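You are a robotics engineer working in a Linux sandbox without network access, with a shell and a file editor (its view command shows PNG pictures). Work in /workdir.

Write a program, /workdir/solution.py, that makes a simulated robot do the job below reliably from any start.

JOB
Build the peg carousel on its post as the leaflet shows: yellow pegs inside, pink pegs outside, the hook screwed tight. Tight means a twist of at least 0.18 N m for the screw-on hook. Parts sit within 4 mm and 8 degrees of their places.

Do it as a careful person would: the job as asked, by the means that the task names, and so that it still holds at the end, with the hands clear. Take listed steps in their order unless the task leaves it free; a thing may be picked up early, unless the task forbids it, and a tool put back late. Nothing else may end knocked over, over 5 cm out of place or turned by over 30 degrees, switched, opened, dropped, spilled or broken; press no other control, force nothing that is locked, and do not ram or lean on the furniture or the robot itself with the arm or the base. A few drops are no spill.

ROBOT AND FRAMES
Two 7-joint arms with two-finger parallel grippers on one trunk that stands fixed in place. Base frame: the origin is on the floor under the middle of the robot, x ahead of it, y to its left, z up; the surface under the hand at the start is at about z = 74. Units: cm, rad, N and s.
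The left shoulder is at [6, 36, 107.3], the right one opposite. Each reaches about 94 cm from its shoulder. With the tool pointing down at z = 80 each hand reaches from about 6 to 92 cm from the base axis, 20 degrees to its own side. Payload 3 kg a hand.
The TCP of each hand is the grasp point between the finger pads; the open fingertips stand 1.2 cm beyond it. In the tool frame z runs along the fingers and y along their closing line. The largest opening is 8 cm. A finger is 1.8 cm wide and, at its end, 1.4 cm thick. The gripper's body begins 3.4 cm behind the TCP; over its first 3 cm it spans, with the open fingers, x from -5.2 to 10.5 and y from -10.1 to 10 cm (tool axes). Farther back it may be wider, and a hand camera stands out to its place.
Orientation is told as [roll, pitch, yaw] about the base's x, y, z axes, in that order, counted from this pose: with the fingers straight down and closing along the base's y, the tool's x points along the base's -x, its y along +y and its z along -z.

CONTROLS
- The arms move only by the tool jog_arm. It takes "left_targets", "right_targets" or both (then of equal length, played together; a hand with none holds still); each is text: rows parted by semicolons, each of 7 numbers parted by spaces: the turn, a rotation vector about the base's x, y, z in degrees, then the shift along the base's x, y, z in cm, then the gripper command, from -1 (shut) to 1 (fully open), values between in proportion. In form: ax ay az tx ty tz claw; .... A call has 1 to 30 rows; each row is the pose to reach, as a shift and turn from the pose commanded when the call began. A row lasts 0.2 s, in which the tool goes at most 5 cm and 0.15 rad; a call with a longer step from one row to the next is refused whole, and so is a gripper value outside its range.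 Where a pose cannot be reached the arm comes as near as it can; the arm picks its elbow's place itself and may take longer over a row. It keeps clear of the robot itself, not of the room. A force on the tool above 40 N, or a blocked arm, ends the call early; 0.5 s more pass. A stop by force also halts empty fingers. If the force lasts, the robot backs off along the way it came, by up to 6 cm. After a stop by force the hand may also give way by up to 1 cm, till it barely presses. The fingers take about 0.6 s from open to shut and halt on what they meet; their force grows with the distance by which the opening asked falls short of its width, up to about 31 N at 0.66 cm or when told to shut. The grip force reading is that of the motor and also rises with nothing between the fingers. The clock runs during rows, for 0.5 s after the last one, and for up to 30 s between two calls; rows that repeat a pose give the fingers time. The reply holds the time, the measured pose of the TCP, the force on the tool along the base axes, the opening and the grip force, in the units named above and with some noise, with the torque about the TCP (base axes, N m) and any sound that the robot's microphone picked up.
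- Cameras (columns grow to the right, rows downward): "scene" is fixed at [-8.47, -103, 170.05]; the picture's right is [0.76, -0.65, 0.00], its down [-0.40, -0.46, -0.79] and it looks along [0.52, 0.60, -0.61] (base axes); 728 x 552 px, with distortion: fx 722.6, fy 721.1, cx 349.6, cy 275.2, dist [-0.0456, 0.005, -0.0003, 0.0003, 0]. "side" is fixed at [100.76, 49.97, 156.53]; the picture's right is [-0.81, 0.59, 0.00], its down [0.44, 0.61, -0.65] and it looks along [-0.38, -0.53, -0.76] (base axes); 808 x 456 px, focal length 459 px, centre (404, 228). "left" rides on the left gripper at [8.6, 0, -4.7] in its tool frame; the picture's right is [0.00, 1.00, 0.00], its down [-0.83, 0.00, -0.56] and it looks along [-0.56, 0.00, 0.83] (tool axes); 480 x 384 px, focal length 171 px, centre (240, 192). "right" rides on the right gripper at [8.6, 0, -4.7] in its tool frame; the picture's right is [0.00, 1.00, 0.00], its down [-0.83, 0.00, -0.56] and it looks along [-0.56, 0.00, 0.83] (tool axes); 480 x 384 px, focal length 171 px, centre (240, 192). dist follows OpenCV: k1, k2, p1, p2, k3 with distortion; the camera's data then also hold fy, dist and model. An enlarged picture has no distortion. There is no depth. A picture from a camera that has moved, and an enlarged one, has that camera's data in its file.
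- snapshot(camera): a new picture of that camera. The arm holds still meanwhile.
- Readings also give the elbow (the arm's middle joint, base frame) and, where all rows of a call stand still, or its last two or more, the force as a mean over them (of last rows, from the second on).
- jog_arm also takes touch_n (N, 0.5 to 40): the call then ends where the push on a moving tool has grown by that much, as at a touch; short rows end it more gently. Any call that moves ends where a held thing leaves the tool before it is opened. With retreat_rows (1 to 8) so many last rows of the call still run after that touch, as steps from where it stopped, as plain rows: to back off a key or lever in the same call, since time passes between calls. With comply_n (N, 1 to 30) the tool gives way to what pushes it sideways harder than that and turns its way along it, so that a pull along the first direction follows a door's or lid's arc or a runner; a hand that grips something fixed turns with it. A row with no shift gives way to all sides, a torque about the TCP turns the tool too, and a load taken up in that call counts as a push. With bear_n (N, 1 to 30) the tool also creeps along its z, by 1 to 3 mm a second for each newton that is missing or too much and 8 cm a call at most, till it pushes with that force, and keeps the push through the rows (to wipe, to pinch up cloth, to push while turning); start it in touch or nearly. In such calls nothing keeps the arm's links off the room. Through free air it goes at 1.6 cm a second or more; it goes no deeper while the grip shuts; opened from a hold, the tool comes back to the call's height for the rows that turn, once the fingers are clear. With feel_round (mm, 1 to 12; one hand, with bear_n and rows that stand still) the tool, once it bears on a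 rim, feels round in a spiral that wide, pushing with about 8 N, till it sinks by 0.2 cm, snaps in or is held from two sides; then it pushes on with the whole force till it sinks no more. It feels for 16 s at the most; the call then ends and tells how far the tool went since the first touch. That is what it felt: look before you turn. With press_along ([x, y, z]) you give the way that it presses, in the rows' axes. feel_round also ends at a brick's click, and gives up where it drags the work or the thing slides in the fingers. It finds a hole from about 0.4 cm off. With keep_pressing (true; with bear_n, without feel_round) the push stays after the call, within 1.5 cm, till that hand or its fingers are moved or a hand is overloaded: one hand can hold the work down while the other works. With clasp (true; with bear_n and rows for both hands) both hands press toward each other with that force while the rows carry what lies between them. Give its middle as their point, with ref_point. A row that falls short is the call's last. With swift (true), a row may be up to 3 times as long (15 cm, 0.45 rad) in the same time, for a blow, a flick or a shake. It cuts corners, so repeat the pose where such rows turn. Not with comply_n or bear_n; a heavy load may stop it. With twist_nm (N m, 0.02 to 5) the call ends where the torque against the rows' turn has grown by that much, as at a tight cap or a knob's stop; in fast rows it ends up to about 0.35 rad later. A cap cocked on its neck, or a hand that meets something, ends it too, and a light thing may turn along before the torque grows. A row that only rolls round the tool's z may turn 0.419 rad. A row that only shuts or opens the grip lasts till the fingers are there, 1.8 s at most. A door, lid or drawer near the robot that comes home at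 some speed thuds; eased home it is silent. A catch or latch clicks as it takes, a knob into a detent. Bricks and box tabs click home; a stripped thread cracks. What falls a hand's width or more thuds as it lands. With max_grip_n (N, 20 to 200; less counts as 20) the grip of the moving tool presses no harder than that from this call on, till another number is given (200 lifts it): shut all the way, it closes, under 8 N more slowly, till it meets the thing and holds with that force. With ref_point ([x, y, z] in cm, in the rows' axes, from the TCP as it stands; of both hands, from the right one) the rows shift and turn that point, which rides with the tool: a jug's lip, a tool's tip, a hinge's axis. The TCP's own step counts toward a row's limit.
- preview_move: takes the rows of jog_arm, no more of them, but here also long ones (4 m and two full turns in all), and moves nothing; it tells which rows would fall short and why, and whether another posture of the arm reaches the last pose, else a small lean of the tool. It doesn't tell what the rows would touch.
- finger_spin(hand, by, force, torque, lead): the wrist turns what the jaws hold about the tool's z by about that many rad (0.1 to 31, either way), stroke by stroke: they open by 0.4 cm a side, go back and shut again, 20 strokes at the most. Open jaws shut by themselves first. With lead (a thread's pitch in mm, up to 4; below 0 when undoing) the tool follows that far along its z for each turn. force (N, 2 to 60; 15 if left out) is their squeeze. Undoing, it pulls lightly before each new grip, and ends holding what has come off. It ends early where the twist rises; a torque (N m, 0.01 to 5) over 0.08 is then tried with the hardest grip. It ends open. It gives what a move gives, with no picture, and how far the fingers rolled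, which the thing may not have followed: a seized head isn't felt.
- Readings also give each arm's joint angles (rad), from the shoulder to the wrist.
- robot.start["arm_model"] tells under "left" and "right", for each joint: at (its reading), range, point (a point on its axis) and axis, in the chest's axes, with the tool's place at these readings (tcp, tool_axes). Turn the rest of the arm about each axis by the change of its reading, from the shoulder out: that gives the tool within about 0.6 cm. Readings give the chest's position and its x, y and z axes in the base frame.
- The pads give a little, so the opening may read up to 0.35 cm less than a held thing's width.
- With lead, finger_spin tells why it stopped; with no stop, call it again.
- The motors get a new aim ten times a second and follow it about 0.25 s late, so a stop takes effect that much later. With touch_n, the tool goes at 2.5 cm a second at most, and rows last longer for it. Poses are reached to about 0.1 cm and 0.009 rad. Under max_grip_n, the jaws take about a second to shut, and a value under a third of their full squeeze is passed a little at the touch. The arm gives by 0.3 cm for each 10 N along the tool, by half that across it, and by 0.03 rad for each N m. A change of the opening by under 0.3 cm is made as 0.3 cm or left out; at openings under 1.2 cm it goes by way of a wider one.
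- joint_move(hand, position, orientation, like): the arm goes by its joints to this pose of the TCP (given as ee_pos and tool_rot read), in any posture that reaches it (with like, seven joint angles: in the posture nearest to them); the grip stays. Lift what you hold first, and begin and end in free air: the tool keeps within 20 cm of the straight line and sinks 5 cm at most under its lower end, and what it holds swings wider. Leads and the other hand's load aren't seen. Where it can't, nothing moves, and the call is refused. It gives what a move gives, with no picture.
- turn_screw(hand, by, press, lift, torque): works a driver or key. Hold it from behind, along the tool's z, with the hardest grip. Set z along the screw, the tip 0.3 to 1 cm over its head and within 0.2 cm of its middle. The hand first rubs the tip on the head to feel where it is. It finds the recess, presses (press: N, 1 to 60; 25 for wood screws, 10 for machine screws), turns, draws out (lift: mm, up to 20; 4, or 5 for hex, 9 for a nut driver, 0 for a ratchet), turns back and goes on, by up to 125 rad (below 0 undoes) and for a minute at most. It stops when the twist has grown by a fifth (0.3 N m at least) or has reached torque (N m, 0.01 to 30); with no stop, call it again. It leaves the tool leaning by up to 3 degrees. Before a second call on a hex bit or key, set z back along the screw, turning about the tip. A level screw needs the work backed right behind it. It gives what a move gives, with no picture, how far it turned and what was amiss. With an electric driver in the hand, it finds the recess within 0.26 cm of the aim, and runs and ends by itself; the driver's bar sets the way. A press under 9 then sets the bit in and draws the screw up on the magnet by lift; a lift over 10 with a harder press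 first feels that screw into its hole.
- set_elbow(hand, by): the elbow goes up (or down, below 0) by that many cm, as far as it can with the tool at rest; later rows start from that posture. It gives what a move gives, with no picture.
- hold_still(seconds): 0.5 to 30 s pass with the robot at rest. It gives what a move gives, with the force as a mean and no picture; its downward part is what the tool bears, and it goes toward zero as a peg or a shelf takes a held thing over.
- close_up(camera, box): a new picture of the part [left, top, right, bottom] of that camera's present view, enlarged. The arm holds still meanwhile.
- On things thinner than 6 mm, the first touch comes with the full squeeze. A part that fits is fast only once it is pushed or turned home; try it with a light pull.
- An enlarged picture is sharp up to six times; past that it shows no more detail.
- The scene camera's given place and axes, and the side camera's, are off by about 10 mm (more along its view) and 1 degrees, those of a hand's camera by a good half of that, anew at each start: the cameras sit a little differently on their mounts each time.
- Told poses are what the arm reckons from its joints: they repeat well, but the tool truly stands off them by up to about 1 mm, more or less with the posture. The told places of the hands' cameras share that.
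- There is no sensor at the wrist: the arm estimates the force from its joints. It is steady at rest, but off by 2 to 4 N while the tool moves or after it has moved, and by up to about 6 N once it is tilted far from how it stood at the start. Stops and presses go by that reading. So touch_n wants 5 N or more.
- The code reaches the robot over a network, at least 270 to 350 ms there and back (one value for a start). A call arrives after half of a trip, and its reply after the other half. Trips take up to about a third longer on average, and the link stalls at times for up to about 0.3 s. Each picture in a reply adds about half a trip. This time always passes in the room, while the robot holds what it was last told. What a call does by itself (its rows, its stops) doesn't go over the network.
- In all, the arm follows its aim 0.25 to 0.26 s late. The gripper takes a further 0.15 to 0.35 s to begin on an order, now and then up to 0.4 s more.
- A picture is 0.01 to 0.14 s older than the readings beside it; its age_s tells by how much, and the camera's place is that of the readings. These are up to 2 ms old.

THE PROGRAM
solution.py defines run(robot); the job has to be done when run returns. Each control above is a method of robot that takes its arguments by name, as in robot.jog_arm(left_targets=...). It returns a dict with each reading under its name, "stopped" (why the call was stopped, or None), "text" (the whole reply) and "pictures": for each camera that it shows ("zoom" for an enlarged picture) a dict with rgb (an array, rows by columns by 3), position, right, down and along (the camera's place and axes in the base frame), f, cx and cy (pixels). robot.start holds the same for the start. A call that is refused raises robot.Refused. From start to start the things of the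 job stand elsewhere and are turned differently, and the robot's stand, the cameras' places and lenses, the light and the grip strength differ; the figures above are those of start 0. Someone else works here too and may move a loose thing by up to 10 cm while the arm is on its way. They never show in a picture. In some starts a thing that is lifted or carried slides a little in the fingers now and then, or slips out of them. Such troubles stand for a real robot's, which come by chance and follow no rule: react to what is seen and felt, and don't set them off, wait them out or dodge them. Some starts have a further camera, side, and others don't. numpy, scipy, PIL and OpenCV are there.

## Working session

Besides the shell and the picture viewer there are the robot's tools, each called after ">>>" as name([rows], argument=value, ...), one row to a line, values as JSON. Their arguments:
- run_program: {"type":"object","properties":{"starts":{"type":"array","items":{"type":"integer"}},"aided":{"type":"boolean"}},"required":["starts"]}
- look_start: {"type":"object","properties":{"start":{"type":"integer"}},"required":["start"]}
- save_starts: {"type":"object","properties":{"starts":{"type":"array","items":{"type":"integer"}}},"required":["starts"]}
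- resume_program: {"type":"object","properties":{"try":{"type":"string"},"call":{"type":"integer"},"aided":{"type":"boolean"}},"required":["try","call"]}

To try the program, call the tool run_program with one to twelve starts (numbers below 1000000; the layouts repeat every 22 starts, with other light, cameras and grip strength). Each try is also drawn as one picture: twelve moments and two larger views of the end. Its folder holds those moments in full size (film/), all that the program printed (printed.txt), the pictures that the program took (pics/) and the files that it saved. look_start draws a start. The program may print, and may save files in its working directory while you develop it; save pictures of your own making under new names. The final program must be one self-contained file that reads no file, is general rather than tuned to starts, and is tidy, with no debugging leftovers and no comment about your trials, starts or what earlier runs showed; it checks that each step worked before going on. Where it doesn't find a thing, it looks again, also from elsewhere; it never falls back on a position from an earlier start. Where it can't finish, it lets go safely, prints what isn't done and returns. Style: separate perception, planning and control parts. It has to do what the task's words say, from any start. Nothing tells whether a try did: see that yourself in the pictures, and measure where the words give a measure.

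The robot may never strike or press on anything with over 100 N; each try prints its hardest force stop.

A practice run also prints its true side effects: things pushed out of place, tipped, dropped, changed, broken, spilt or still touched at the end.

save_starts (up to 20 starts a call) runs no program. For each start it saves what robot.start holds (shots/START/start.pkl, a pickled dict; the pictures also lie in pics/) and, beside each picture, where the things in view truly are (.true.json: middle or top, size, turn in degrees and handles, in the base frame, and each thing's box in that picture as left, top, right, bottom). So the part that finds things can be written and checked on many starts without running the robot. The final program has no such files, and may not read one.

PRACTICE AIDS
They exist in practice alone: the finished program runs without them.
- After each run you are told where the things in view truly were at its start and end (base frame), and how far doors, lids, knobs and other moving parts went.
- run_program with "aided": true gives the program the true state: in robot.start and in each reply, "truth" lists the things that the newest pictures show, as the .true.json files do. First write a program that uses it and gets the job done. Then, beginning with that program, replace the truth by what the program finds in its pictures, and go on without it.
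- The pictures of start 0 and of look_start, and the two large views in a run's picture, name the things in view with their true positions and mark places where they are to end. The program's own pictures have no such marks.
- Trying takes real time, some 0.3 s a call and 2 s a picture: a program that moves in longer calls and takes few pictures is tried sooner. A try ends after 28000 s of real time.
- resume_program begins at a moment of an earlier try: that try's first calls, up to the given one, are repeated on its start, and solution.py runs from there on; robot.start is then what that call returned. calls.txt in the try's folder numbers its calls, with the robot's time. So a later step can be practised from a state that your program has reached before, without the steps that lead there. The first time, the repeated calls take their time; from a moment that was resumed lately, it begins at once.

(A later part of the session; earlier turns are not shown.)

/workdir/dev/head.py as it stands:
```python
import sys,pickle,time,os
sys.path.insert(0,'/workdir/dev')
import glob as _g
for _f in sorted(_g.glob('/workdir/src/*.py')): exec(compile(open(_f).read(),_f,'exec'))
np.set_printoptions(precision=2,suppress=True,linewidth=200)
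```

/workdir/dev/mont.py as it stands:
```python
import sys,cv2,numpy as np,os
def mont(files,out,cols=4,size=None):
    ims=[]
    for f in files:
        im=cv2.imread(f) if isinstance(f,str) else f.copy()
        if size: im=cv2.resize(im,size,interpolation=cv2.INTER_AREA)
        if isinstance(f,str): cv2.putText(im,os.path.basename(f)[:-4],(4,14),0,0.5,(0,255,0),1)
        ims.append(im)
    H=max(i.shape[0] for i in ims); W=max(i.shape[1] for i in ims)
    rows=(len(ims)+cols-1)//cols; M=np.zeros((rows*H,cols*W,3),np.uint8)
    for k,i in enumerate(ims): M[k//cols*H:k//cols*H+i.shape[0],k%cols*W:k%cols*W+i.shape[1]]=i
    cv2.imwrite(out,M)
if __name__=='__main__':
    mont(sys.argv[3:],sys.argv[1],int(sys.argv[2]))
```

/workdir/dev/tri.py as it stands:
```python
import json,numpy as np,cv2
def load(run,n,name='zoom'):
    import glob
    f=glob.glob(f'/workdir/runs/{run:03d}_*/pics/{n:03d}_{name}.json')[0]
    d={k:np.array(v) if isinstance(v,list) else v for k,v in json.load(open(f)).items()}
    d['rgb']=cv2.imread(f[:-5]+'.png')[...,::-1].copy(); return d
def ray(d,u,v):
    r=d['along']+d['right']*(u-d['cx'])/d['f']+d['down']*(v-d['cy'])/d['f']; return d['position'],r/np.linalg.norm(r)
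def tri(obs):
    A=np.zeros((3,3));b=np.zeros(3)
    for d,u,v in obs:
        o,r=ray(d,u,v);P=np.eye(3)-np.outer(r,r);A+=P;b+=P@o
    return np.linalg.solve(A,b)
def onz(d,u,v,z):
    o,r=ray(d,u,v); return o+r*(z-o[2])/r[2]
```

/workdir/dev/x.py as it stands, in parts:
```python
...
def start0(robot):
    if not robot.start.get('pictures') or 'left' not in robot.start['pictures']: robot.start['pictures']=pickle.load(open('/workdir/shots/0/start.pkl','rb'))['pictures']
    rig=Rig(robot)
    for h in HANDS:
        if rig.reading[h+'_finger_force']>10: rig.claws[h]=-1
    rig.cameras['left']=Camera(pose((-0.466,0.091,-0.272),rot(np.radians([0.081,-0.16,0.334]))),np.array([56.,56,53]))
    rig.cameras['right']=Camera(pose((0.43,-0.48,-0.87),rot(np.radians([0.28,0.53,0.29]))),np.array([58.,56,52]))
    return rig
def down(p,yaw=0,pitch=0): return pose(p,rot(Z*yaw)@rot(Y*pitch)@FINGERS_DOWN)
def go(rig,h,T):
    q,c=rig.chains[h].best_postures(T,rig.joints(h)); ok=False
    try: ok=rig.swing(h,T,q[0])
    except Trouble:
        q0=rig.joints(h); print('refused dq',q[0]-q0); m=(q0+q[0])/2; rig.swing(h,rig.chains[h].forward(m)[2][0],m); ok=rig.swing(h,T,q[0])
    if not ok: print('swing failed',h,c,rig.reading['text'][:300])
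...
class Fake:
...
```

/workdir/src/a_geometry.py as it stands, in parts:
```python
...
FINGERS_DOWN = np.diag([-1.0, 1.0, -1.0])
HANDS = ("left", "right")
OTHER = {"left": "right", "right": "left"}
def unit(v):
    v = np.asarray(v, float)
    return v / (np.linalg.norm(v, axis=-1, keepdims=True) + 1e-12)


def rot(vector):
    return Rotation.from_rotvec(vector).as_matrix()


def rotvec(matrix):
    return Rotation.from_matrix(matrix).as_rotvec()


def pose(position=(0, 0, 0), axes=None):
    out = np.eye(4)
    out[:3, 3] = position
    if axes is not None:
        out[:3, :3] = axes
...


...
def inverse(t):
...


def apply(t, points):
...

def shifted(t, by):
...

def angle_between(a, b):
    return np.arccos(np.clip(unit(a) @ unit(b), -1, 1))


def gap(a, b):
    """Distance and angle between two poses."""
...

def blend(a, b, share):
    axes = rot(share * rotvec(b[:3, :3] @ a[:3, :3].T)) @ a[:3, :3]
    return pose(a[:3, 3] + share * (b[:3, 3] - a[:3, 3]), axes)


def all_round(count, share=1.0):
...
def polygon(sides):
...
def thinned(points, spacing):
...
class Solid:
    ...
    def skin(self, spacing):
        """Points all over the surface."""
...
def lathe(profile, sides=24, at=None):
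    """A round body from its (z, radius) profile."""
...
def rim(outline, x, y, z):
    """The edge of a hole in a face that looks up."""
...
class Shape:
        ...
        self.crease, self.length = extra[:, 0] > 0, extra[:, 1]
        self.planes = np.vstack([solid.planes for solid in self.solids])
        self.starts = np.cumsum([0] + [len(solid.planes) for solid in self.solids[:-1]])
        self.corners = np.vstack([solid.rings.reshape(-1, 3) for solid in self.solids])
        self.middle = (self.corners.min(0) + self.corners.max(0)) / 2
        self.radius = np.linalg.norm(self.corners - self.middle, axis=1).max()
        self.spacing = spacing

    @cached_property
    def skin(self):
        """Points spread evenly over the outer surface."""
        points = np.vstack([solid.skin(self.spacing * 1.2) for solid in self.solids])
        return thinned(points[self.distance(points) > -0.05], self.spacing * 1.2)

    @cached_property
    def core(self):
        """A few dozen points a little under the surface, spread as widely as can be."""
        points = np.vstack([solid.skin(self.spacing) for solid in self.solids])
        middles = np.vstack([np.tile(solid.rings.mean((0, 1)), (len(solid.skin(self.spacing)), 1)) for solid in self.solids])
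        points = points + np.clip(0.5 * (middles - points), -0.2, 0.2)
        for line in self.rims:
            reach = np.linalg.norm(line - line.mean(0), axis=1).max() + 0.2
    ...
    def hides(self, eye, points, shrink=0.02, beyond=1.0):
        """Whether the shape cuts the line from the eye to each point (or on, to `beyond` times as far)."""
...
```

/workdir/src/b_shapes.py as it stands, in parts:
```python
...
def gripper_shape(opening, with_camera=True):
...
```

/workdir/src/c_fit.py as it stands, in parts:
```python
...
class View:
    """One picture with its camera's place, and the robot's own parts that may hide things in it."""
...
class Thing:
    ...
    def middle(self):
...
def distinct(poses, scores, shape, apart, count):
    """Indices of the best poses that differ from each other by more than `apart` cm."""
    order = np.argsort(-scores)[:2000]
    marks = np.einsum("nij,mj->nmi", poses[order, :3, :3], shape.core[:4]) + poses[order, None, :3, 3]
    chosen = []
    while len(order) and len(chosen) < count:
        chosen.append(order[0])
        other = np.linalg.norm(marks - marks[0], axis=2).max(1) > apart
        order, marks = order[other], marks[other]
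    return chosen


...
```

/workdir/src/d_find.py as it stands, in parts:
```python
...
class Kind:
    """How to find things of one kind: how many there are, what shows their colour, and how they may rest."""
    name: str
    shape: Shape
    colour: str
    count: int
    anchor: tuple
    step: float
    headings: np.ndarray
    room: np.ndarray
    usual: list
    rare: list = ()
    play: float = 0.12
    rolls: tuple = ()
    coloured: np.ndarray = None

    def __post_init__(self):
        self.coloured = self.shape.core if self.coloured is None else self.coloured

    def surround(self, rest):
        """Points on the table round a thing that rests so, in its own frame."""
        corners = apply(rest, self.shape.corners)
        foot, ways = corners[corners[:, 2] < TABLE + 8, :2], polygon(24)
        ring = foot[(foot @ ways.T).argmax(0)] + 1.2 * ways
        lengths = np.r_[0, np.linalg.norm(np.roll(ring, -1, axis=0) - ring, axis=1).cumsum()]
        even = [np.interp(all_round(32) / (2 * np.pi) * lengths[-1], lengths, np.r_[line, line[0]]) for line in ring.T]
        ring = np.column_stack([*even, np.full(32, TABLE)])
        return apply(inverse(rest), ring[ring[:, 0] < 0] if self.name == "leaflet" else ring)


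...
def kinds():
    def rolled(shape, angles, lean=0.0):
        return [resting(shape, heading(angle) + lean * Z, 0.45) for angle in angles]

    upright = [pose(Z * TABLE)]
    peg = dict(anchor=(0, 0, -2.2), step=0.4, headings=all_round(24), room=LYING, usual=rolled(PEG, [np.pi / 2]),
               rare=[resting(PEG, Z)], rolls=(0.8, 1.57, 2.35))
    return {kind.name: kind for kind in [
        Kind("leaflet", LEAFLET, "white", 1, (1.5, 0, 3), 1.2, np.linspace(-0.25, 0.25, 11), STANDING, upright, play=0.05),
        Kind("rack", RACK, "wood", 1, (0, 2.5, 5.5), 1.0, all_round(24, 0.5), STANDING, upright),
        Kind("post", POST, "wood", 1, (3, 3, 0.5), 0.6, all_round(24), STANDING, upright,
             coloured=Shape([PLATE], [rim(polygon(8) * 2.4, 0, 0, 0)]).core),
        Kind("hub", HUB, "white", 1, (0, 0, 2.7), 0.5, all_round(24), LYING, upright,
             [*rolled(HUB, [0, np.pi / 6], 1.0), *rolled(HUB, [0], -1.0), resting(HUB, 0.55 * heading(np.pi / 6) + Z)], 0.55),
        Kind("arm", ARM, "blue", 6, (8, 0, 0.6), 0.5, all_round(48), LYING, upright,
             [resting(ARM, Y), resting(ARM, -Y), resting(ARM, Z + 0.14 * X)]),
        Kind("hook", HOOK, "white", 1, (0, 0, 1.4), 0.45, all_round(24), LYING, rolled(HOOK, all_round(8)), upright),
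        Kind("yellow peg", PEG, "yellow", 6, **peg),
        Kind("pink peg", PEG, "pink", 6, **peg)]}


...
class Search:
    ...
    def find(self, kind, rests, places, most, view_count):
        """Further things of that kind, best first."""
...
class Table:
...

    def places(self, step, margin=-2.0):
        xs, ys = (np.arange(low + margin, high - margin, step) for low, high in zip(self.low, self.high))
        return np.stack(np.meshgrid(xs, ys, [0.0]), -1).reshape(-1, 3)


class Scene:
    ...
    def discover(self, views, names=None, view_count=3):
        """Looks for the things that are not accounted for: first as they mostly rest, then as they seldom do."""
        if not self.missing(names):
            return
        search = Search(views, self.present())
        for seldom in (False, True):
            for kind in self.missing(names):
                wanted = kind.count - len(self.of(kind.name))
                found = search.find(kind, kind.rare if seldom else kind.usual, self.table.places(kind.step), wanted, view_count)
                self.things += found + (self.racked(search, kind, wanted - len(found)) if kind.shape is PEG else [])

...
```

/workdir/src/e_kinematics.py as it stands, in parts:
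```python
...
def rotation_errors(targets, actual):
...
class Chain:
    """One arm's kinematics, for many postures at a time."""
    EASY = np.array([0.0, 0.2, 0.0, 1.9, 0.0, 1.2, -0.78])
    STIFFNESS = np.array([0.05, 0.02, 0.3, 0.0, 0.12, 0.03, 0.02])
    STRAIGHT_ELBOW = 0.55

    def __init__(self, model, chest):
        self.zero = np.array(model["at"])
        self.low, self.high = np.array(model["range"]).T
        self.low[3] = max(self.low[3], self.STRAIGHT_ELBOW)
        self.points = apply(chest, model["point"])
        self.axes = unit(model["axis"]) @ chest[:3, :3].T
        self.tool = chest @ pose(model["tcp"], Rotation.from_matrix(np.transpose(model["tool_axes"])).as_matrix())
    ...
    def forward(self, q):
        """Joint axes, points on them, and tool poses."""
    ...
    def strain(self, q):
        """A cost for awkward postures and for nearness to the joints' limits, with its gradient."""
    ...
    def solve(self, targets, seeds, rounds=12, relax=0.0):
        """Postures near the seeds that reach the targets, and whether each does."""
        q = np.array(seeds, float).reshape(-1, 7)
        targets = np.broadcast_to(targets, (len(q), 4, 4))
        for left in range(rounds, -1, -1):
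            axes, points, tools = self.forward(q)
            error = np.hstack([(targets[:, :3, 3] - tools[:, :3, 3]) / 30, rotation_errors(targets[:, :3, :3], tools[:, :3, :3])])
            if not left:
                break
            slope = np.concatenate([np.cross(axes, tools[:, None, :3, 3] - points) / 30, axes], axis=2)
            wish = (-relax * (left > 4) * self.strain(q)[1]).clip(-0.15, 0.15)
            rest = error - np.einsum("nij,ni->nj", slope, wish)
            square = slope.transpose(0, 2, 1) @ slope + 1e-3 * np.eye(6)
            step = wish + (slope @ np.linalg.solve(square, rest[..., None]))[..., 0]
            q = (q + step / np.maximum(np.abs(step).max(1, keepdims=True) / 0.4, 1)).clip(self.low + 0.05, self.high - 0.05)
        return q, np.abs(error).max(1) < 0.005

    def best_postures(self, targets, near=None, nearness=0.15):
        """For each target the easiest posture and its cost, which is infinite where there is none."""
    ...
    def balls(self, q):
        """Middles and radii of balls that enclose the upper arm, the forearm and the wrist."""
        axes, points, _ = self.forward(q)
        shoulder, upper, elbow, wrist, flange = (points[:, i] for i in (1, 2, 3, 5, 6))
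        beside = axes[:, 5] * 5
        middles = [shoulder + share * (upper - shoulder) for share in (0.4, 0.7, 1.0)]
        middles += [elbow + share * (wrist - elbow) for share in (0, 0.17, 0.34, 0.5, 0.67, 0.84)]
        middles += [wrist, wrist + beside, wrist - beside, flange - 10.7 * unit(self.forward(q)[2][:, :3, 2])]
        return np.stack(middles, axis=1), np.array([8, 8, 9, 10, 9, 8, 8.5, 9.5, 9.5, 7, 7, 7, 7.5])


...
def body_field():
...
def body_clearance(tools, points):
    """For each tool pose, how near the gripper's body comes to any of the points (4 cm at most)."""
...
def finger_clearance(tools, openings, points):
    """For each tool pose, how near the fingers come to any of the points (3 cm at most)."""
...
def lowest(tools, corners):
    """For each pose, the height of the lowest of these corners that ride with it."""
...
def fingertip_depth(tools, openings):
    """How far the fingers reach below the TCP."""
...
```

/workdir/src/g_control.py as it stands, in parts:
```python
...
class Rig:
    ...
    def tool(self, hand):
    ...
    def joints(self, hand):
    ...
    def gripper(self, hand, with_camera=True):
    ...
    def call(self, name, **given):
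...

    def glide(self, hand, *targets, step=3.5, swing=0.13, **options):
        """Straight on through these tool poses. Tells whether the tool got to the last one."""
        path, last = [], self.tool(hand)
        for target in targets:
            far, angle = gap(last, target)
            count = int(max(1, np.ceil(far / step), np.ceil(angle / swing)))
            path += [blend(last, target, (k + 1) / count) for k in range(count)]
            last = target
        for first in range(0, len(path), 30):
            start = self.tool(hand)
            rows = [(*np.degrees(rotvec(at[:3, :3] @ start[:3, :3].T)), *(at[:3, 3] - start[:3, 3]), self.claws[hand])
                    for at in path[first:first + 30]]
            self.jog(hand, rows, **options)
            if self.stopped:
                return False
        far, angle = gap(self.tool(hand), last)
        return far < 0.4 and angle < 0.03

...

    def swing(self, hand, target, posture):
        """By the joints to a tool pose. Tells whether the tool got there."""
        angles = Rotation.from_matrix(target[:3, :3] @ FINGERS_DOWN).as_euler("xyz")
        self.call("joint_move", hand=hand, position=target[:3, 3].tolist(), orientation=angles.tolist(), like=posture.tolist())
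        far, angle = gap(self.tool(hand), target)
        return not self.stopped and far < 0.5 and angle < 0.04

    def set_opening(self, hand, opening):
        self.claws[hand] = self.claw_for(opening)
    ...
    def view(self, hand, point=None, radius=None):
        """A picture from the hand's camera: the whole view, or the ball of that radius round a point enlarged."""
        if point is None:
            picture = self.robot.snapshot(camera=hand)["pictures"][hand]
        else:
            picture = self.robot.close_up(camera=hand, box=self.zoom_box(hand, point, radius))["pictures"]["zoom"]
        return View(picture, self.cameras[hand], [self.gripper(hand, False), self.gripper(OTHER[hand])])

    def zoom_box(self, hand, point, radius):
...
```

```bash
cd /workdir; python3 - <<'EOF'
import json,glob,collections,numpy as np
for n in range(22):
    th={}
    for f in glob.glob(f'/workdir/shots/{n}/pics/*.true.json'):
        for t in json.load(open(f))['things']: th[(t['name'],*t['centre'])]=t
    L=list(th.values())
    hub=[t for t in L if 'hub' in t['name']]; arms=[t for t in L if 'arm' in t['name']]; pegs=[t for t in L if 'peg' in t['name']]; oth=[t['name'] for t in L if t not in hub+arms+pegs]
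    print(n,len(L),'hub',[(t['centre'],t['tilt']) for t in hub],'armtilt',sorted({t['tilt'] for t in arms}),'armx %.0f..%.0f y %.0f..%.0f'%(min(t['centre'][0] for t in arms),max(t['centre'][0] for t in arms),min(t['centre'][1] for t in arms),max(t['centre'][1] for t in arms)),'pegtilt',sorted({t['tilt'] for t in pegs}),oth)
EOF
```

```text
0 16 hub [([46.0, 14.9, 77.7], 0)] armtilt [0] armx 46..86 y -53..-12 pegtilt [83, 85] []
1 16 hub [([55.3, 15.9, 77.7], 0)] armtilt [0] armx 49..93 y -48..-6 pegtilt [83, 86, 96] []
2 16 hub [([74.0, -2.2, 77.7], 0)] armtilt [0] armx 42..69 y -38..-4 pegtilt [71, 83, 91] []
3 16 hub [([69.7, -21.7, 77.7], 0)] armtilt [0] armx 44..72 y -57..-12 pegtilt [83, 84, 85, 96] []
4 16 hub [([79.5, 27.6, 77.7], 0)] armtilt [0] armx 42..73 y -57..-7 pegtilt [83, 84] []
5 16 hub [([38.5, 21.4, 77.7], 0)] armtilt [0] armx 40..67 y -48..-3 pegtilt [78, 83, 84] []
6 16 hub [([50.3, 4.0, 77.7], 0)] armtilt [0] armx 46..81 y -46..-18 pegtilt [0, 83] []
7 16 hub [([50.3, 9.7, 77.7], 0)] armtilt [0] armx 49..78 y -56..-17 pegtilt [80, 83] []
8 16 hub [([54.7, 11.5, 77.7], 0)] armtilt [0] armx 54..87 y -49..-6 pegtilt [80, 83, 84, 85] []
9 16 hub [([60.1, -11.9, 77.7], 0)] armtilt [0] armx 35..73 y -56..-7 pegtilt [83, 84] []
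10 16 hub [([55.3, -8.9, 77.7], 0)] armtilt [0] armx 26..54 y -60..-20 pegtilt [83] []
11 16 hub [([47.6, 6.9, 77.7], 0)] armtilt [0] armx 45..68 y -58..-7 pegtilt [83, 84] []
12 16 hub [([52.6, -10.5, 77.7], 0)] armtilt [0] armx 41..78 y -60..-27 pegtilt [0, 75, 83] []
13 16 hub [([50.8, 28.8, 77.7], 0)] armtilt [0] armx 48..75 y -31..10 pegtilt [83, 91] []
14 16 hub [([36.8, 4.1, 77.7], 0)] armtilt [0] armx 38..71 y -52..-19 pegtilt [83, 91] []
15 16 hub [([31.5, -6.5, 77.7], 0)] armtilt [0] armx 31..62 y -76..-23 pegtilt [83, 84, 85] []
16 16 hub [([43.1, 31.9, 77.7], 0)] armtilt [0] armx 47..73 y -49..4 pegtilt [81, 83, 84] []
17 16 hub [([42.4, 15.8, 77.7], 0)] armtilt [0] armx 42..82 y -47..-4 pegtilt [83] []
18 16 hub [([50.5, 9.5, 77.7], 0)] armtilt [0] armx 49..78 y -48..-6 pegtilt [83, 84, 85] []
19 16 hub [([46.4, -11.8, 77.7], 0)] armtilt [0] armx 39..69 y -53..4 pegtilt [83] []
20 16 hub [([28.1, 21.5, 77.7], 0)] armtilt [0] armx 29..62 y -33..10 pegtilt [83, 84] []
21 16 hub [([46.0, 22.7, 77.7], 0)] armtilt [0] armx 40..73 y -41..-2 pegtilt [83] []
```

```bash
cd /workdir; cat > solution.py <<'EOF'
exec(open('/workdir/dev/x.py').read())
def run(robot):
    rig=start0(robot); h='right'
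    def pv(rows):
        t0=time.time(); r=robot.preview_move(right_targets='; '.join(' '.join('%.2f'%v for v in row) for row in rows)); print({k:v for k,v in r.items() if k!='pictures'},'%.2fs'%(time.time()-t0))
    pv([(0,0,0,0,k*3,0,1) for k in range(1,8)])
    pv([(0,0,0,k*4,0,0,1) for k in range(1,12)])
    pv([(0,0,-k*8,0,0,0,1) for k in range(1,24)])
    for p,yaw,pitch in [((50,-10,100),1.5,0),((45,10,100),1.57,-.78),((70,-50,95),-1,0),((40,-30,100),3.0,0),((80,-20,95),3.0,-.4),((28,-54,112),0,0),((52,-32,112),0,.35)]:
        T=down(p,yaw,pitch); ch=rig.chains[h]; q0=rig.joints(h); q1,c=ch.best_postures(T,q0); S=rig.tool(h)
        n=12; qs=q0+np.linspace(0,1,n+1)[1:,None]*(q1[0]-q0); ts=ch.forward(qs)[2]
        path=[pose(S[:3,3]+(k+1)/n*(T[:3,3]-S[:3,3]),t[:3,:3]) for k,t in enumerate(ts)]; path[-1]=T
        t=rig.reading['t']; t0=time.time(); ok=rig.glide(h,*path,step=4.5,swing=.14)
        print(ok,'%.1f s %.1f real'%(rig.reading['t']-t,time.time()-t0),'plan',q1[0],'got',rig.joints(h),'strain %.2f %.2f'%(ch.strain(q1[0])[0],ch.strain(rig.joints(h))[0]),rig.stopped or '')
EOF
```

```text
(no output)
```

>>> run_program(starts=[0])

```text
start 0: the program ran to its end; ended at 35 s after 11 calls; force stops 0; side effects: none; picture: runs/018_start0/film.png
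truly, at the start (base frame, cm): carousel hub middle [46.0, 14.9, 77.7], turned -71.0 degrees; carousel arm middle [58.8, -22.2, 75.4], turned 120.0 degrees; carousel arm middle [50.6, -37.9, 75.4], turned -92.0 degrees; carousel arm middle [75.6, -19.2, 75.4], turned -79.0 degrees; carousel arm middle [85.7, -52.7, 75.4], turned -55.0 degrees; carousel arm middle [71.7, -38.9, 75.4], turned 104.0 degrees; carousel arm middle [46.5, -11.7, 75.4], turned -175.0 degrees; swivel peg middle [50.8, 3.7, 74.8], turned -8.0 degrees; swivel peg middle [56.1, 5.1, 74.8], turned -170.0 degrees; swivel peg middle [63.2, -2.2, 74.8], turned 109.0 degrees; swivel peg middle [57.2, -6.6, 74.8], turned -180.0 degrees; swivel peg middle [79.9, -4.8, 74.8], turned 101.0 degrees; swivel peg middle [82.0, -15.6, 74.8], turned 140.0 degrees; swivel peg middle [74.5, -4.4, 74.9], turned 5.0 degrees; swivel peg middle [79.8, 25.9, 74.8], turned 148.0 degrees; swivel peg middle [69.8, -16.2, 74.9], turned -33.0 degrees
truly, at the end (base frame, cm): carousel hub middle [46.0, 14.9, 77.7], turned -71.0 degrees; carousel arm middle [58.8, -22.2, 75.4], turned 120.0 degrees; carousel arm middle [50.6, -37.9, 75.4], turned -92.0 degrees; carousel arm middle [75.6, -19.2, 75.4], turned -79.0 degrees; carousel arm middle [85.7, -52.7, 75.4], turned -55.0 degrees; carousel arm middle [71.7, -38.9, 75.4], turned 104.0 degrees; carousel arm middle [46.5, -11.7, 75.4], turned -175.0 degrees; swivel peg middle [50.8, 3.7, 74.8], turned -8.0 degrees; swivel peg middle [56.1, 5.1, 74.8], turned -170.0 degrees; swivel peg middle [63.2, -2.2, 74.8], turned 109.0 degrees; swivel peg middle [57.2, -6.6, 74.8], turned -180.0 degrees; swivel peg middle [79.9, -4.8, 74.8], turned 101.0 degrees; swivel peg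 middle [82.0, -15.6, 74.8], turned 140.0 degrees; swivel peg middle [74.5, -4.4, 74.9], turned 5.0 degrees; swivel peg middle [79.8, 25.9, 74.8], turned 148.0 degrees; swivel peg middle [69.8, -16.2, 74.9], turned -33.0 degrees
{'stopped': None, 'text': 'every row is in reach', 'every row is in reach': ''} 0.19s
{'stopped': None, 'text': 'right hand would fall short: row 6, 7, 8, 9, 10, 11 (row 6: the arm is stretched; short by 3.2 cm and 0.0 rad; no clear posture reaches the last pose from here)', 'right hand would fall short': 'row 6, 7, 8, 9, 10, 11 (row 6: the arm is stretched; short by 3.2 cm and 0.0 rad; no clear posture reaches the last pose from here)'} 0.33s
{'stopped': None, 'text': 'right hand would fall short: row 21, 22, 23 (row 21: joint 2, 7 at its end (1 is at the shoulder); short by 0.0 cm and 0.14 rad; another posture of the arm reaches the last pose)', 'right hand would fall short': 'row 21, 22, 23 (row 21: joint 2, 7 at its end (1 is at the shoulder); short by 0.0 cm and 0.14 rad; another posture of the arm reaches the last pose)'} 0.43s
True 4.3 s 1.5 real plan [ 0.46 -0.02  0.07  2.29  0.    0.87 -0.97] got [ 0.32 -0.02  0.21  2.29 -0.    0.88 -0.96] strain 0.02 0.02 
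True 3.3 s 1.6 real plan [ 0.65  0.12  0.18  2.24  1.27  0.5  -1.83] got [ 0.45  0.13  0.39  2.24  1.25  0.48 -1.81] strain 0.26 0.28 
True 5.7 s 2.6 real plan [-0.16  0.45 -0.06  1.77  0.03  0.92  0.76] got [ 0.07  0.47 -0.32  1.77  0.18  0.93  0.67] strain 0.05 0.08 
True 9.0 s 3.8 real plan [ 0.22 -0.54 -0.05  2.8  -0.03  0.88 -2.8 ] got [ 0.31 -0.55 -0.14  2.8  -0.1   0.89 -2.75] strain 0.41 0.41 
False 3.3 s 1.7 real plan [ 0.16  1.36  0.1   0.6   0.04  2.17 -2.78] got [ 0.22  1.18 -0.07  0.45  0.06  2.23 -2.82] strain 1.62 3.15 
True 5.9 s 2.3 real plan [-0.54 -0.91 -0.12  2.7  -0.1   1.35 -0.59] got [-0.31 -0.95 -0.29  2.69 -0.24  1.38 -0.43] strain 0.09 0.11 
True 3.3 s 1.6 real plan [ 0.06 -0.07  0.01  1.98  0.03  1.58  0.07] got [-0.04 -0.07  0.11  1.98  0.03  1.58  0.07] strain 0.02 0.02
```

```bash
cd /workdir; python3 - <<'EOF'
import re
p='src/a_geometry.py'; s=open(p).read()
s=s.replace('''    @cached_property
    def core(self):''','''    @cached_property
    def rough_skin(self):
        return thinned(self.skin, 0.9)

    @cached_property
    def core(self):''')
s=s.replace('''def angle_between(a, b):''','''def downward(position, yaw=0.0, pitch=0.0):
    """A tool pose with the fingers down; a pitch above 0 lifts the camera's side."""
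    return pose(position, rot(Z * yaw) @ rot(Y * pitch) @ FINGERS_DOWN)


def angle_between(a, b):''')
s=s.replace('''def blend(a, b, share):''','''def steps_through(poses, step, swing):
    """The way through some poses in straight pieces of at most `step` cm and `swing` rad, without the first pose."""
    path = []
    for a, b in zip(poses, poses[1:]):
        far, angle = gap(a, b)
        count = int(max(1, np.ceil(far / step), np.ceil(angle / swing)))
        path += [blend(a, b, (k + 1) / count) for k in range(count)]
    return np.array(path)


def blend(a, b, share):''')
open(p,'w').write(s)
p='src/e_kinematics.py'; s=open(p).read()
s=s.replace("STRAIGHT_ELBOW = 0.55","STRAIGHT_ELBOW = 0.75")
s=s.replace('''        axes, points, _ = self.forward(q)
        shoulder,''','''        axes, points, tools = self.forward(q)
        shoulder,''').replace("flange - 10.7 * unit(self.forward(q)[2][:, :3, 2])","flange - 10.7 * tools[:, :3, 2]")
open(p,'w').write(s)
EOF
python3 - <<'EOF'
exec(open('/workdir/dev/x.py').read())
r=Fake(0); rig=Rig(r); ch=rig.chains['right']; q=rig.joints('right')
a,p,t=ch.forward(q); print(p[0]); print(t[0]); print(ch.balls(q)[0][0]); print(ch.low,ch.high)
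t0=time.time(); T=np.array([downward((60,y,80),0.3) for y in np.linspace(-60,10,200)]); ch.best_postures(T); print(time.time()-t0)
for S in (ARM,HUB,PEG,HOOK,POST,RACK,LEAFLET,gripper_shape(3)): print(len(S.skin),len(S.rough_skin),len(S.planes))
t0=time.time(); body_field(); print(time.time()-t0)
EOF
```

```text
[[  6.   -36.   107.31]
 [  6.   -36.   107.31]
 [  7.76 -35.84 138.86]
 [ 15.97 -35.17 138.4 ]
 [ 53.86 -32.06 128.51]
 [ 53.86 -32.06 128.51]
 [ 62.62 -31.35 117.81]]
[[ -1.     0.    -0.    62.62]
 [  0.     1.    -0.   -31.35]
 [  0.    -0.    -1.   107.81]
 [  0.     0.     0.     1.  ]]
[[  6.7  -35.94 119.93]
 [  7.23 -35.89 129.39]
 [  7.76 -35.84 138.86]
 [ 15.97 -35.17 138.4 ]
 [ 22.41 -34.64 136.72]
 [ 28.85 -34.11 135.04]
 [ 34.91 -33.61 133.45]
 [ 41.35 -33.09 131.77]
 [ 47.8  -32.56 130.09]
 [ 53.86 -32.06 128.51]
 [ 53.45 -27.08 128.51]
 [ 54.27 -37.04 128.51]
 [ 62.62 -31.35 128.51]]
[-2.86 -1.73 -2.86  0.75 -2.86 -0.58 -3.65] [2.86 1.73 2.86 3.04 2.86 3.12 2.08]
0.2450571060180664
1429 168 12
3783 338 212
476 48 86
1229 135 236
3234 346 52
6484 1836 24
1575 1440 6
2446 1414 68
0.42610955238342285
```

```bash
cd /workdir; git init -q 2>/dev/null; mv src/g_control.py src/h_control.py; cat > src/f_room.py <<'EOF'


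# ======================================================================================================================
# Planning, part 2: the free room, routes through it, and places to look from
# ======================================================================================================================

PARKED = {"left": downward((27, 55, 112)), "right": downward((27, -55, 112))}
BALL_SKIN = lathe([(np.sin(a), np.cos(a)) for a in np.linspace(-1.4, 1.4, 8)], 12).rings.reshape(-1, 3)


class Room:
    """What a hand has to keep clear of: the table, the wall behind it, some things, and the balls of the other arm."""

    def __init__(self, things, wall, balls):
        middles, radii = balls
        self.things, self.wall = things, wall
        self.arm = (middles[0, :, None] + radii[:, None, None] * BALL_SKIN).reshape(-1, 3)

    @cached_property
    def fine(self):
        return np.vstack([self.arm, *(thing.skin() for thing in self.things)])

    @cached_property
    def rough(self):
        return np.vstack([self.arm, *(apply(thing.at, thing.shape.rough_skin) for thing in self.things)])

    @cached_property
    def tree(self):
        return cKDTree(self.rough)

    def walls(self, tools, corners):
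        """How near these corners, riding with each tool pose, come to the table or the wall."""
        ahead = (tools[:, 0, :3] @ corners.T).max(1) + tools[:, 0, 3]
        return np.minimum(lowest(tools, corners) - TABLE, self.wall - ahead)

    def for_body(self, tools, fine=True):
        return np.minimum(body_clearance(tools, self.fine if fine else self.rough), self.walls(tools, GRIPPER_BODY.corners))

    def for_load(self, tools, load):
        """The clearance of points that ride with the tool."""
        points = np.einsum("nij,mj->nmi", tools[:, :3, :3], load) + tools[:, None, :3, 3]
        return np.minimum(self.tree.query(points, distance_upper_bound=5)[0].min(1), self.walls(tools, load))

    def for_arm(self, chain, postures):
        middles, radii = chain.balls(postures)
        free = np.minimum(self.tree.query(middles, distance_upper_bound=20)[0], self.wall - middles[..., 0])
        return (np.minimum(free, middles[..., 2] - TABLE) - radii).min(1)

    def for_travel(self, tools, opening, load):
        parts = [self.for_body(tools, False), finger_clearance(tools, opening, self.rough),
                 tools[:, 2, 3] - fingertip_depth(tools, opening) - TABLE]
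        return np.minimum.reduce(parts + ([] if load is None else [self.for_load(tools, load)]))


def find_route(chain, room, start, posture, target, opening, load=None):
    """The lowest free way to a tool pose, as poses and postures: up, across with the wrist turning evenly, and down."""
    final, cost = chain.best_postures(target, posture)
    if np.isinf(cost[0]):
        return None
    count = 2 + int(max(gap(start, target)[0] / 3, np.abs(final - posture).max() / 0.12))
    shares = np.linspace(0, 1, count)[:, None]
    between = posture + shares * (final - posture)
    arc = chain.forward(between)[2]
    arc[0], arc[-1] = start, target
    line = start[:3, 3] + shares * (target[:3, 3] - start[:3, 3])
    at_ends = np.minimum(room.for_travel(np.array([start, target]), opening, load) - 0.25, 0.5)
    arm_at_ends = min(room.for_arm(chain, np.array([posture, final[0]])).min() - 0.5, 2.0)
    for floor, places in itertools.product(np.arange(line[:, 2].min(), 126, 3.5), (line, arc[:, :3, 3])):
        across = arc.copy()
        across[:, :2, 3], across[:, 2, 3] = places[:, :2], np.maximum(line[:, 2], floor)
        up, down = steps_through([start, across[0]], 2, 1), steps_through([across[-1], target], 2, 1)
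        wanted = np.concatenate([up, across[1:], down])
        postures, reached = chain.solve(wanted, np.vstack([[posture] * len(up), between[1:], final.repeat(len(down), 0)]))
        path = np.where(reached[:, None, None], wanted, chain.forward(postures)[2])
        away = [np.linalg.norm(path[:, :2, 3] - end[:2, 3], axis=1)
                + 10 * np.linalg.norm(rotation_errors(path[:, :3, :3], end[None, :3, :3]), axis=1) for end in (start, target)]
        needed = np.minimum(2.2, (at_ends[:, None] + 0.3 * np.array(away)).min(0))
        if (np.abs(np.diff(postures, axis=0)).max() < 0.7 and (room.for_travel(path, opening, load) > needed).all()
                and room.for_arm(chain, postures).min() > arm_at_ends):
            return path, postures
    return None


def clear_sight(eye, places, things):
    """Whether each place can be seen from the eye, past those of the things that stand tall."""
    clear = np.ones(len(places), bool)
    for thing in things:
        if thing.middle[2] > TABLE + 2.5:
            back = inverse(thing.at)
            clear &= ~thing.shape.hides(apply(back, eye), apply(back, places), -0.2, 0.97)
    return clear


def in_free_view(local):
    """Whether points, given in a hand camera's frame, lie in that part of its picture which the gripper leaves free."""
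    x, y, z = np.moveaxis(local, -1, 0)
    return (np.abs(x) < 1.3 * z) & (y > -1.05 * z) & (y < 0.36 * z)


def detail(eye, places):
    """From 0 to 1, how well a hand camera makes out small things at these places."""
    offsets = eye - places
    return np.minimum(30 * offsets[:, 2] / (offsets ** 2).sum(1), 1) ** 2


def lookouts(table, things, places, weights):
    """Tool poses over the table, and how much of the weighted places the hand's camera would make out from each."""
    turns = np.array([downward((0, 0, 0), yaw, 0.35) for yaw in all_round(8)])
    cameras = turns @ CAMERA_MOUNT
    tools, gains = [], []
    for eye in (table.places(9, 0) + Z * (TABLE + np.array([24, 35]))[:, None, None]).reshape(-1, 3):
        worth = weights * detail(eye, places)
        if worth.sum() > 0.03 * weights.sum():
            gains += list(in_free_view((places - eye) @ cameras[:, :3, :3]) @ (worth * clear_sight(eye, places, things)))
            tools += [shifted(tool, eye - camera[:3, 3]) for tool, camera in zip(turns, cameras)]
    return np.array(tools), np.array(gains)
EOF
python3 - <<'EOF'
exec(open('/workdir/dev/x.py').read())
for n in range(22):
    s=Fake(n).start; print(n,s['left_ee_pos'],s['right_ee_pos'],s['chest position'],end=' | ' if n%2==0 else '\n')
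EOF
```

```text
0 [63.5, 14.54, 108.59] [62.6, -31.29, 107.79] [0.0, 0.0, 107.31] | 1 [54.46, 29.15, 110.88] [57.26, -21.89, 108.41] [0.02, -0.02, 107.32]
2 [51.02, 26.38, 113.34] [57.27, -29.24, 102.99] [-0.02, -0.01, 107.3] | 3 [33.4, 2.95, 112.12] [49.11, -48.12, 106.81] [0.01, -0.0, 107.29]
4 [58.25, 28.38, 107.93] [60.35, -33.92, 108.86] [0.01, 0.01, 107.29] | 5 [57.63, 39.09, 111.99] [63.89, -15.52, 107.26] [-0.0, 0.01, 107.29]
6 [62.68, 21.56, 103.53] [44.84, -33.12, 109.45] [-0.0, -0.01, 107.29] | 7 [54.03, 23.21, 111.45] [56.91, -24.82, 110.01] [-0.01, 0.01, 107.31]
8 [55.85, 30.75, 107.31] [50.08, -14.91, 112.0] [0.01, -0.01, 107.29] | 9 [55.43, 19.68, 113.25] [53.69, -18.35, 108.01] [-0.0, 0.0, 107.31]
10 [54.38, 21.62, 103.19] [57.0, -32.33, 112.27] [0.0, -0.0, 107.29] | 11 [66.67, 12.51, 104.29] [47.23, -41.0, 105.28] [0.0, -0.01, 107.3]
12 [40.83, 4.34, 109.91] [41.02, -41.26, 110.23] [-0.01, 0.0, 107.32] | 13 [43.63, 30.32, 105.38] [40.82, -4.24, 107.36] [0.01, -0.01, 107.31]
14 [48.19, 27.08, 106.68] [64.28, -22.37, 109.7] [-0.01, -0.0, 107.3] | 15 [61.71, -2.41, 103.0] [41.43, -41.96, 109.95] [0.01, -0.01, 107.3]
16 [62.22, 30.34, 113.12] [63.95, -27.83, 104.51] [-0.01, -0.01, 107.3] | 17 [46.75, 25.76, 109.18] [57.6, -17.1, 113.03] [0.0, -0.01, 107.31]
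18 [51.31, 21.67, 104.28] [48.25, -23.1, 105.53] [-0.0, -0.02, 107.31] | 19 [49.0, 20.34, 110.11] [51.98, -21.12, 111.99] [-0.0, -0.0, 107.31]
20 [44.02, 35.92, 112.69] [40.85, -3.53, 109.09] [-0.01, 0.0, 107.29] | 21 [63.55, 26.72, 104.97] [60.57, -15.25, 112.03] [0.01, 0.0, 107.31]
```

```bash
cd /workdir; python3 - <<'EOF'
p='src/h_control.py'; s=open(p).read()
a=s.index('    def glide('); b=s.index('    def swing(')
s=s[:a]+'''    def rows(self, hand, path):
        start = self.tool(hand)
        return [(*np.degrees(rotvec(at[:3, :3] @ start[:3, :3].T)), *(at[:3, 3] - start[:3, 3]), self.claws[hand]) for at in path]

    @staticmethod
    def targets(hand, rows):
        return {f"{hand}_targets": "; ".join(" ".join(f"{value:.3f}" for value in row) for row in rows)}

    def jog(self, hand, rows, **options):
        self.call("jog_arm", **self.targets(hand, rows), **options)

    def reached(self, hand, target):
        far, angle = gap(self.tool(hand), target)
        return not self.stopped and far < 0.5 and angle < 0.04

    def can_glide(self, hand, path):
        """Whether the arm can follow these poses from its present posture."""
        some = path[np.unique(np.linspace(0, len(path) - 1, 20).astype(int))]
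        return "short" not in self.robot.preview_move(**self.targets(hand, self.rows(hand, some)))["text"]

    def glide(self, hand, *targets, step=3.5, swing=0.13, **options):
        """Straight on through these tool poses. Tells whether the tool got to the last one."""
        path = evenly(steps_through([self.tool(hand), *targets], step / 4, swing / 4), self.tool(hand), step, swing)
        for first in range(0, len(path), 30):
            self.jog(hand, self.rows(hand, path[first:first + 30]), **options)
            if self.stopped:
                break
        return self.reached(hand, targets[-1])

'''+s[b:]
s=s.replace('''        far, angle = gap(self.tool(hand), target)
        return not self.stopped and far < 0.5 and angle < 0.04

    def set_opening''','''        return self.reached(hand, target)

    def set_opening''')
s=s.replace('''        return View(picture, self.cameras[hand], [self.gripper(hand, False), self.gripper(OTHER[hand])])
''','''        return self.as_view(hand, picture)

    def as_view(self, hand, picture):
        return View(picture, self.cameras[hand], [self.gripper(hand, False), self.gripper(OTHER[hand])])
''')
open(p,'w').write(s)
p='src/a_geometry.py'; s=open(p).read()
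s=s.replace('''def blend(a, b, share):''','''def evenly(path, start, step, swing):
    """Those poses of a close-set path that lie just under `step` cm or `swing` rad apart, and its last."""
    kept = [start]
    for before, at in zip(path, path[1:]):
        far, angle = gap(kept[-1], at)
        if far > step or angle > swing:
            kept.append(before)
    return [*kept[1:], path[-1]]


def blend(a, b, share):''')
open(p,'w').write(s)
p='src/d_find.py'; s=open(p).read()
s=s.replace("    coloured: np.ndarray = None\n\n","    coloured: np.ndarray = None\n    inset: float = -2.0\n\n")
s=s.replace("STANDING, upright, play=0.05),","STANDING, upright, play=0.05, inset=6),")
s=s.replace("all_round(24, 0.5), STANDING, upright),","all_round(24, 0.5), STANDING, upright, inset=6),")
s=s.replace("[rim(polygon(8) * 2.4, 0, 0, 0)]).core),","[rim(polygon(8) * 2.4, 0, 0, 0)]).core, inset=8),")
s=s.replace("def places(self, step, margin=-2.0):","def places(self, step, margin):")
s=s.replace("found = search.find(kind, kind.rare if seldom else kind.usual, self.table.places(kind.step), wanted, view_count)","places = self.table.places(kind.step, kind.inset)\n                found = search.find(kind, kind.rare if seldom else kind.usual, places, wanted, view_count)")
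open(p,'w').write(s)
EOF
cat > solution.py <<'EOF'
exec(open('/workdir/dev/x.py').read())
def run(robot):
    rig=Rig(robot); things=[]; wall=200
    def room(h): return Room(things+[rig.gripper(OTHER[h])],wall,rig.chains[OTHER[h]].balls(rig.joints(OTHER[h])))
    def travel(h,T):
        r=find_route(rig.chains[h],room(h),rig.tool(h),rig.joints(h),T,8.0)
        if r is None: return False
        if not rig.can_glide(h,r[0]): print('cannot glide',h,T[:3,3]); go(rig,h,T); return True
        if not rig.glide(h,*r[0]): print('fell short',h,T[:3,3],gap(rig.tool(h),T),rig.stopped)
        return True
    vs=[('start',h,rig.as_view(h,robot.start['pictures'][h])) for h in HANDS]
    ST={'left':downward((54,20,112),0,.35),'right':downward((54,-34,112),0,.35)}
    order=sorted(HANDS,key=lambda h:abs(rig.tool(h)[1,3]+7))
    for h in order:
        if not travel(h,ST[h]): print('no route to station',h)
    vs+=[('station',h,rig.view(h)) for h in HANDS]
    pickle.dump([(a,h,dict(rgb=v.rgb,position=v.told[:3,3],right=v.told[:3,0],down=v.told[:3,1],along=v.told[:3,2],f=v.f,cx=v.centre[0],cy=v.centre[1]),[b.at for b in v.blockers]) for a,h,v in vs],open('/workdir/data/wide_%d_%d.pkl'%tuple(np.array(robot.start['left_ee_pos'][:2])*100),'wb'))
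EOF
mkdir -p data; python3 -c "exec(open('solution.py').read())"
```

```text
(no output)
```

>>> run_program(starts=[10,20,13,1])

```text
start 10: the program ran to its end; ended at 5 s after 6 calls; force stops 0; side effects: none; picture: runs/019_start10/film.png
truly, at the start (base frame, cm): carousel hub middle [55.3, -8.9, 77.7], turned -6.0 degrees; carousel arm middle [27.1, -35.9, 75.4], turned 49.0 degrees; carousel arm middle [33.3, -60.5, 75.4], turned 152.0 degrees; carousel arm middle [48.5, -43.8, 75.4], turned -99.0 degrees; carousel arm middle [54.4, -22.8, 75.4], turned -116.0 degrees; carousel arm middle [36.3, -33.1, 75.4], turned -96.0 degrees; carousel arm middle [26.4, -20.4, 75.4], turned -88.0 degrees; swivel peg middle [23.5, -1.7, 74.8], turned -53.0 degrees; swivel peg middle [64.7, 19.5, 74.8], turned 4.0 degrees; swivel peg middle [27.0, -8.9, 74.8], turned -130.0 degrees; swivel peg middle [44.2, 24.6, 74.8], turned -81.0 degrees; swivel peg middle [31.4, 14.6, 74.8], turned 90.0 degrees; swivel peg middle [35.5, -1.7, 74.8], turned -159.0 degrees; swivel peg middle [59.6, 4.9, 74.8], turned 174.0 degrees; swivel peg middle [32.1, -9.9, 74.8], turned -40.0 degrees; swivel peg middle [39.1, -9.9, 74.8], turned 65.0 degrees
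truly, at the end (base frame, cm): carousel hub middle [55.3, -8.9, 77.7], turned -6.0 degrees; carousel arm middle [27.1, -35.9, 75.4], turned 49.0 degrees; carousel arm middle [33.3, -60.5, 75.4], turned 152.0 degrees; carousel arm middle [48.5, -43.8, 75.4], turned -99.0 degrees; carousel arm middle [54.4, -22.8, 75.4], turned -116.0 degrees; carousel arm middle [36.3, -33.1, 75.4], turned -96.0 degrees; carousel arm middle [26.4, -20.4, 75.4], turned -88.0 degrees; swivel peg middle [23.5, -1.7, 74.8], turned -53.0 degrees; swivel peg middle [64.7, 19.5, 74.8], turned 4.0 degrees; swivel peg middle [27.0, -8.9, 74.8], turned -130.0 degrees; swivel peg middle [44.2, 24.6, 74.8], turned -81.0 degrees; swivel peg middle [31.4, 14.6, 74.8], turned 90.0 degrees; swivel peg middle [35.5, -1.7, 74.8], turned -159.0 degrees; swivel peg middle [59.6, 4.9, 74.8], turned 174.0 degrees; swivel peg middle [32.1, -9.9, 74.8], turned -40.0 degrees; swivel peg middle [39.1, -9.9, 74.8], turned 65.0 degrees

start 20: the program ran to its end; ended at 8 s after 6 calls; force stops 0; side effects: none; picture: runs/019_start20/film.png
truly, at the start (base frame, cm): carousel hub middle [28.1, 21.5, 77.7], turned 90.0 degrees; carousel arm middle [29.3, -14.0, 75.4], turned 101.0 degrees; carousel arm middle [50.4, -4.2, 75.4], turned -79.0 degrees; carousel arm middle [53.5, -19.5, 75.4], turned 67.0 degrees; carousel arm middle [42.4, -32.8, 75.4], turned -128.0 degrees; carousel arm middle [62.2, 10.3, 75.4], turned 91.0 degrees; carousel arm middle [36.8, -5.6, 75.4], turned -86.0 degrees; swivel peg middle [39.6, 50.2, 74.8], turned -86.0 degrees; swivel peg middle [48.0, 28.0, 74.8], turned 170.0 degrees; swivel peg middle [43.7, 29.3, 74.8], turned -70.0 degrees;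 swivel peg middle [31.9, 41.9, 74.8], turned 141.0 degrees; swivel peg middle [42.0, 21.2, 74.8], turned 44.0 degrees; swivel peg middle [64.2, 28.2, 74.8], turned -152.0 degrees; swivel peg middle [56.3, 28.9, 74.8], turned -135.0 degrees; swivel peg middle [57.4, 24.1, 74.8], turned -80.0 degrees; swivel peg middle [57.7, 50.5, 74.9], turned -85.0 degrees
truly, at the end (base frame, cm): carousel hub middle [28.1, 21.5, 77.7], turned 90.0 degrees; carousel arm middle [29.3, -14.0, 75.4], turned 101.0 degrees; carousel arm middle [50.4, -4.2, 75.4], turned -79.0 degrees; carousel arm middle [53.5, -19.5, 75.4], turned 67.0 degrees; carousel arm middle [42.4, -32.8, 75.4], turned -128.0 degrees; carousel arm middle [62.2, 10.3, 75.4], turned 91.0 degrees; carousel arm middle [36.8, -5.6, 75.4], turned -86.0 degrees; swivel peg middle [39.6, 50.2, 74.8], turned -86.0 degrees; swivel peg middle [48.0, 28.0, 74.8], turned 170.0 degrees; swivel peg middle [43.7, 29.3, 74.8], turned -70.0 degrees; swivel peg middle [31.9, 41.9, 74.8], turned 141.0 degrees; swivel peg middle [42.0, 21.2, 74.8], turned 44.0 degrees; swivel peg middle [64.2, 28.2, 74.8], turned -152.0 degrees; swivel peg middle [56.3, 28.9, 74.8], turned -135.0 degrees; swivel peg middle [57.4, 24.1, 74.8], turned -80.0 degrees; swivel peg middle [57.7, 50.5, 74.9], turned -85.0 degrees

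start 13: the program ran to its end; ended at 7 s after 6 calls; force stops 0; side effects: none; picture: runs/019_start13/film.png
truly, at the start (base frame, cm): carousel hub middle [50.8, 28.8, 77.7], turned 131.0 degrees; carousel arm middle [47.9, -20.1, 75.4], turned -75.0 degrees; carousel arm middle [61.9, -19.5, 75.4], turned -55.0 degrees; carousel arm middle [74.7, -25.1, 75.4], turned 122.0 degrees; carousel arm middle [58.3, -31.3, 75.4], turned 10.0 degrees; carousel arm middle [48.7, -3.4, 75.4], turned 158.0 degrees; carousel arm middle [49.3, 10.3, 75.4], turned 26.0 degrees; swivel peg middle [65.8, 43.4, 74.8], turned 150.0 degrees; swivel peg middle [64.4, 15.6, 74.8], turned 32.0 degrees; swivel peg middle [61.2, 5.1, 75.1], turned -102.0 degrees; swivel peg middle [75.7, 9.0, 74.8], turned -73.0 degrees; swivel peg middle [76.3, -5.8, 74.8], turned -144.0 degrees; swivel peg middle [85.3, 31.0, 74.8], turned -79.0 degrees; swivel peg middle [77.5, 3.2, 74.8], turned -72.0 degrees; swivel peg middle [73.4, 17.0, 74.8], turned 151.0 degrees; swivel peg middle [69.0, 8.2, 74.8], turned 20.0 degrees
truly, at the end (base frame, cm): carousel hub middle [50.8, 28.8, 77.7], turned 131.0 degrees; carousel arm middle [47.9, -20.1, 75.4], turned -75.0 degrees; carousel arm middle [61.9, -19.5, 75.4], turned -55.0 degrees; carousel arm middle [74.7, -25.1, 75.4], turned 122.0 degrees; carousel arm middle [58.3, -31.3, 75.4], turned 10.0 degrees; carousel arm middle [48.7, -3.4, 75.4], turned 158.0 degrees; carousel arm middle [49.3, 10.3, 75.4], turned 26.0 degrees; swivel peg middle [65.8, 43.4, 74.8], turned 150.0 degrees; swivel peg middle [64.4, 15.6, 74.8], turned 32.0 degrees; swivel peg middle [61.2, 5.1, 75.1], turned -102.0 degrees; swivel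 peg middle [75.7, 9.0, 74.8], turned -73.0 degrees; swivel peg middle [76.3, -5.8, 74.8], turned -144.0 degrees; swivel peg middle [85.3, 31.0, 74.8], turned -79.0 degrees; swivel peg middle [77.5, 3.2, 74.8], turned -72.0 degrees; swivel peg middle [73.4, 17.0, 74.8], turned 151.0 degrees; swivel peg middle [69.0, 8.2, 74.8], turned 20.0 degrees

start 1: the program ran to its end; ended at 5 s after 6 calls; force stops 0; side effects: none; picture: runs/019_start1/film.png
truly, at the start (base frame, cm): carousel hub middle [55.3, 15.9, 77.7], turned -175.0 degrees; carousel arm middle [64.0, -35.8, 75.4], turned 29.0 degrees; carousel arm middle [79.0, -15.2, 75.4], turned 89.0 degrees; carousel arm middle [93.0, -48.4, 75.4], turned -2.0 degrees; carousel arm middle [81.4, -30.9, 75.4], turned -132.0 degrees; carousel arm middle [88.9, -5.5, 75.4], turned 92.0 degrees; carousel arm middle [49.3, -7.2, 75.4], turned -81.0 degrees; swivel peg middle [55.3, 23.9, 74.8], turned 123.0 degrees; swivel peg middle [64.8, 3.3, 74.9], turned -52.0 degrees; swivel peg middle [70.8, 31.8, 74.8], turned 90.0 degrees; swivel peg middle [67.1, -4.5, 75.4], turned 140.0 degrees; swivel peg middle [91.4, 15.1, 74.8], turned -128.0 degrees; swivel peg middle [81.9, -2.0, 74.8], turned -77.0 degrees; swivel peg middle [67.4, 29.1, 74.8], turned -122.0 degrees; swivel peg middle [76.0, 1.5, 74.8], turned 62.0 degrees; swivel peg middle [59.1, -7.0, 74.8], turned 144.0 degrees
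truly, at the end (base frame, cm): carousel hub middle [55.3, 15.9, 77.7], turned -175.0 degrees; carousel arm middle [64.0, -35.8, 75.4], turned 29.0 degrees; carousel arm middle [79.0, -15.2, 75.4], turned 89.0 degrees; carousel arm middle [93.0, -48.4, 75.4], turned -2.0 degrees; carousel arm middle [81.4, -30.9, 75.4], turned -132.0 degrees; carousel arm middle [88.9, -5.5, 75.4], turned 92.0 degrees; carousel arm middle [49.3, -7.2, 75.4], turned -81.0 degrees; swivel peg middle [55.3, 23.9, 74.8], turned 123.0 degrees; swivel peg middle [64.8, 3.3, 74.9], turned -52.0 degrees; swivel peg middle [70.8, 31.8, 74.8], turned 90.0 degrees; swivel peg middle [67.1, -4.5, 75.4], turned 140.0 degrees; swivel peg middle [91.4, 15.1, 74.8], turned -128.0 degrees; swivel peg middle [81.9, -2.0, 74.8], turned -77.0 degrees; swivel peg middle [67.4, 29.1, 74.8], turned -122.0 degrees; swivel peg middle [76.0, 1.5, 74.8], turned 62.0 degrees; swivel peg middle [59.1, -7.0, 74.8], turned 144.0 degrees
```

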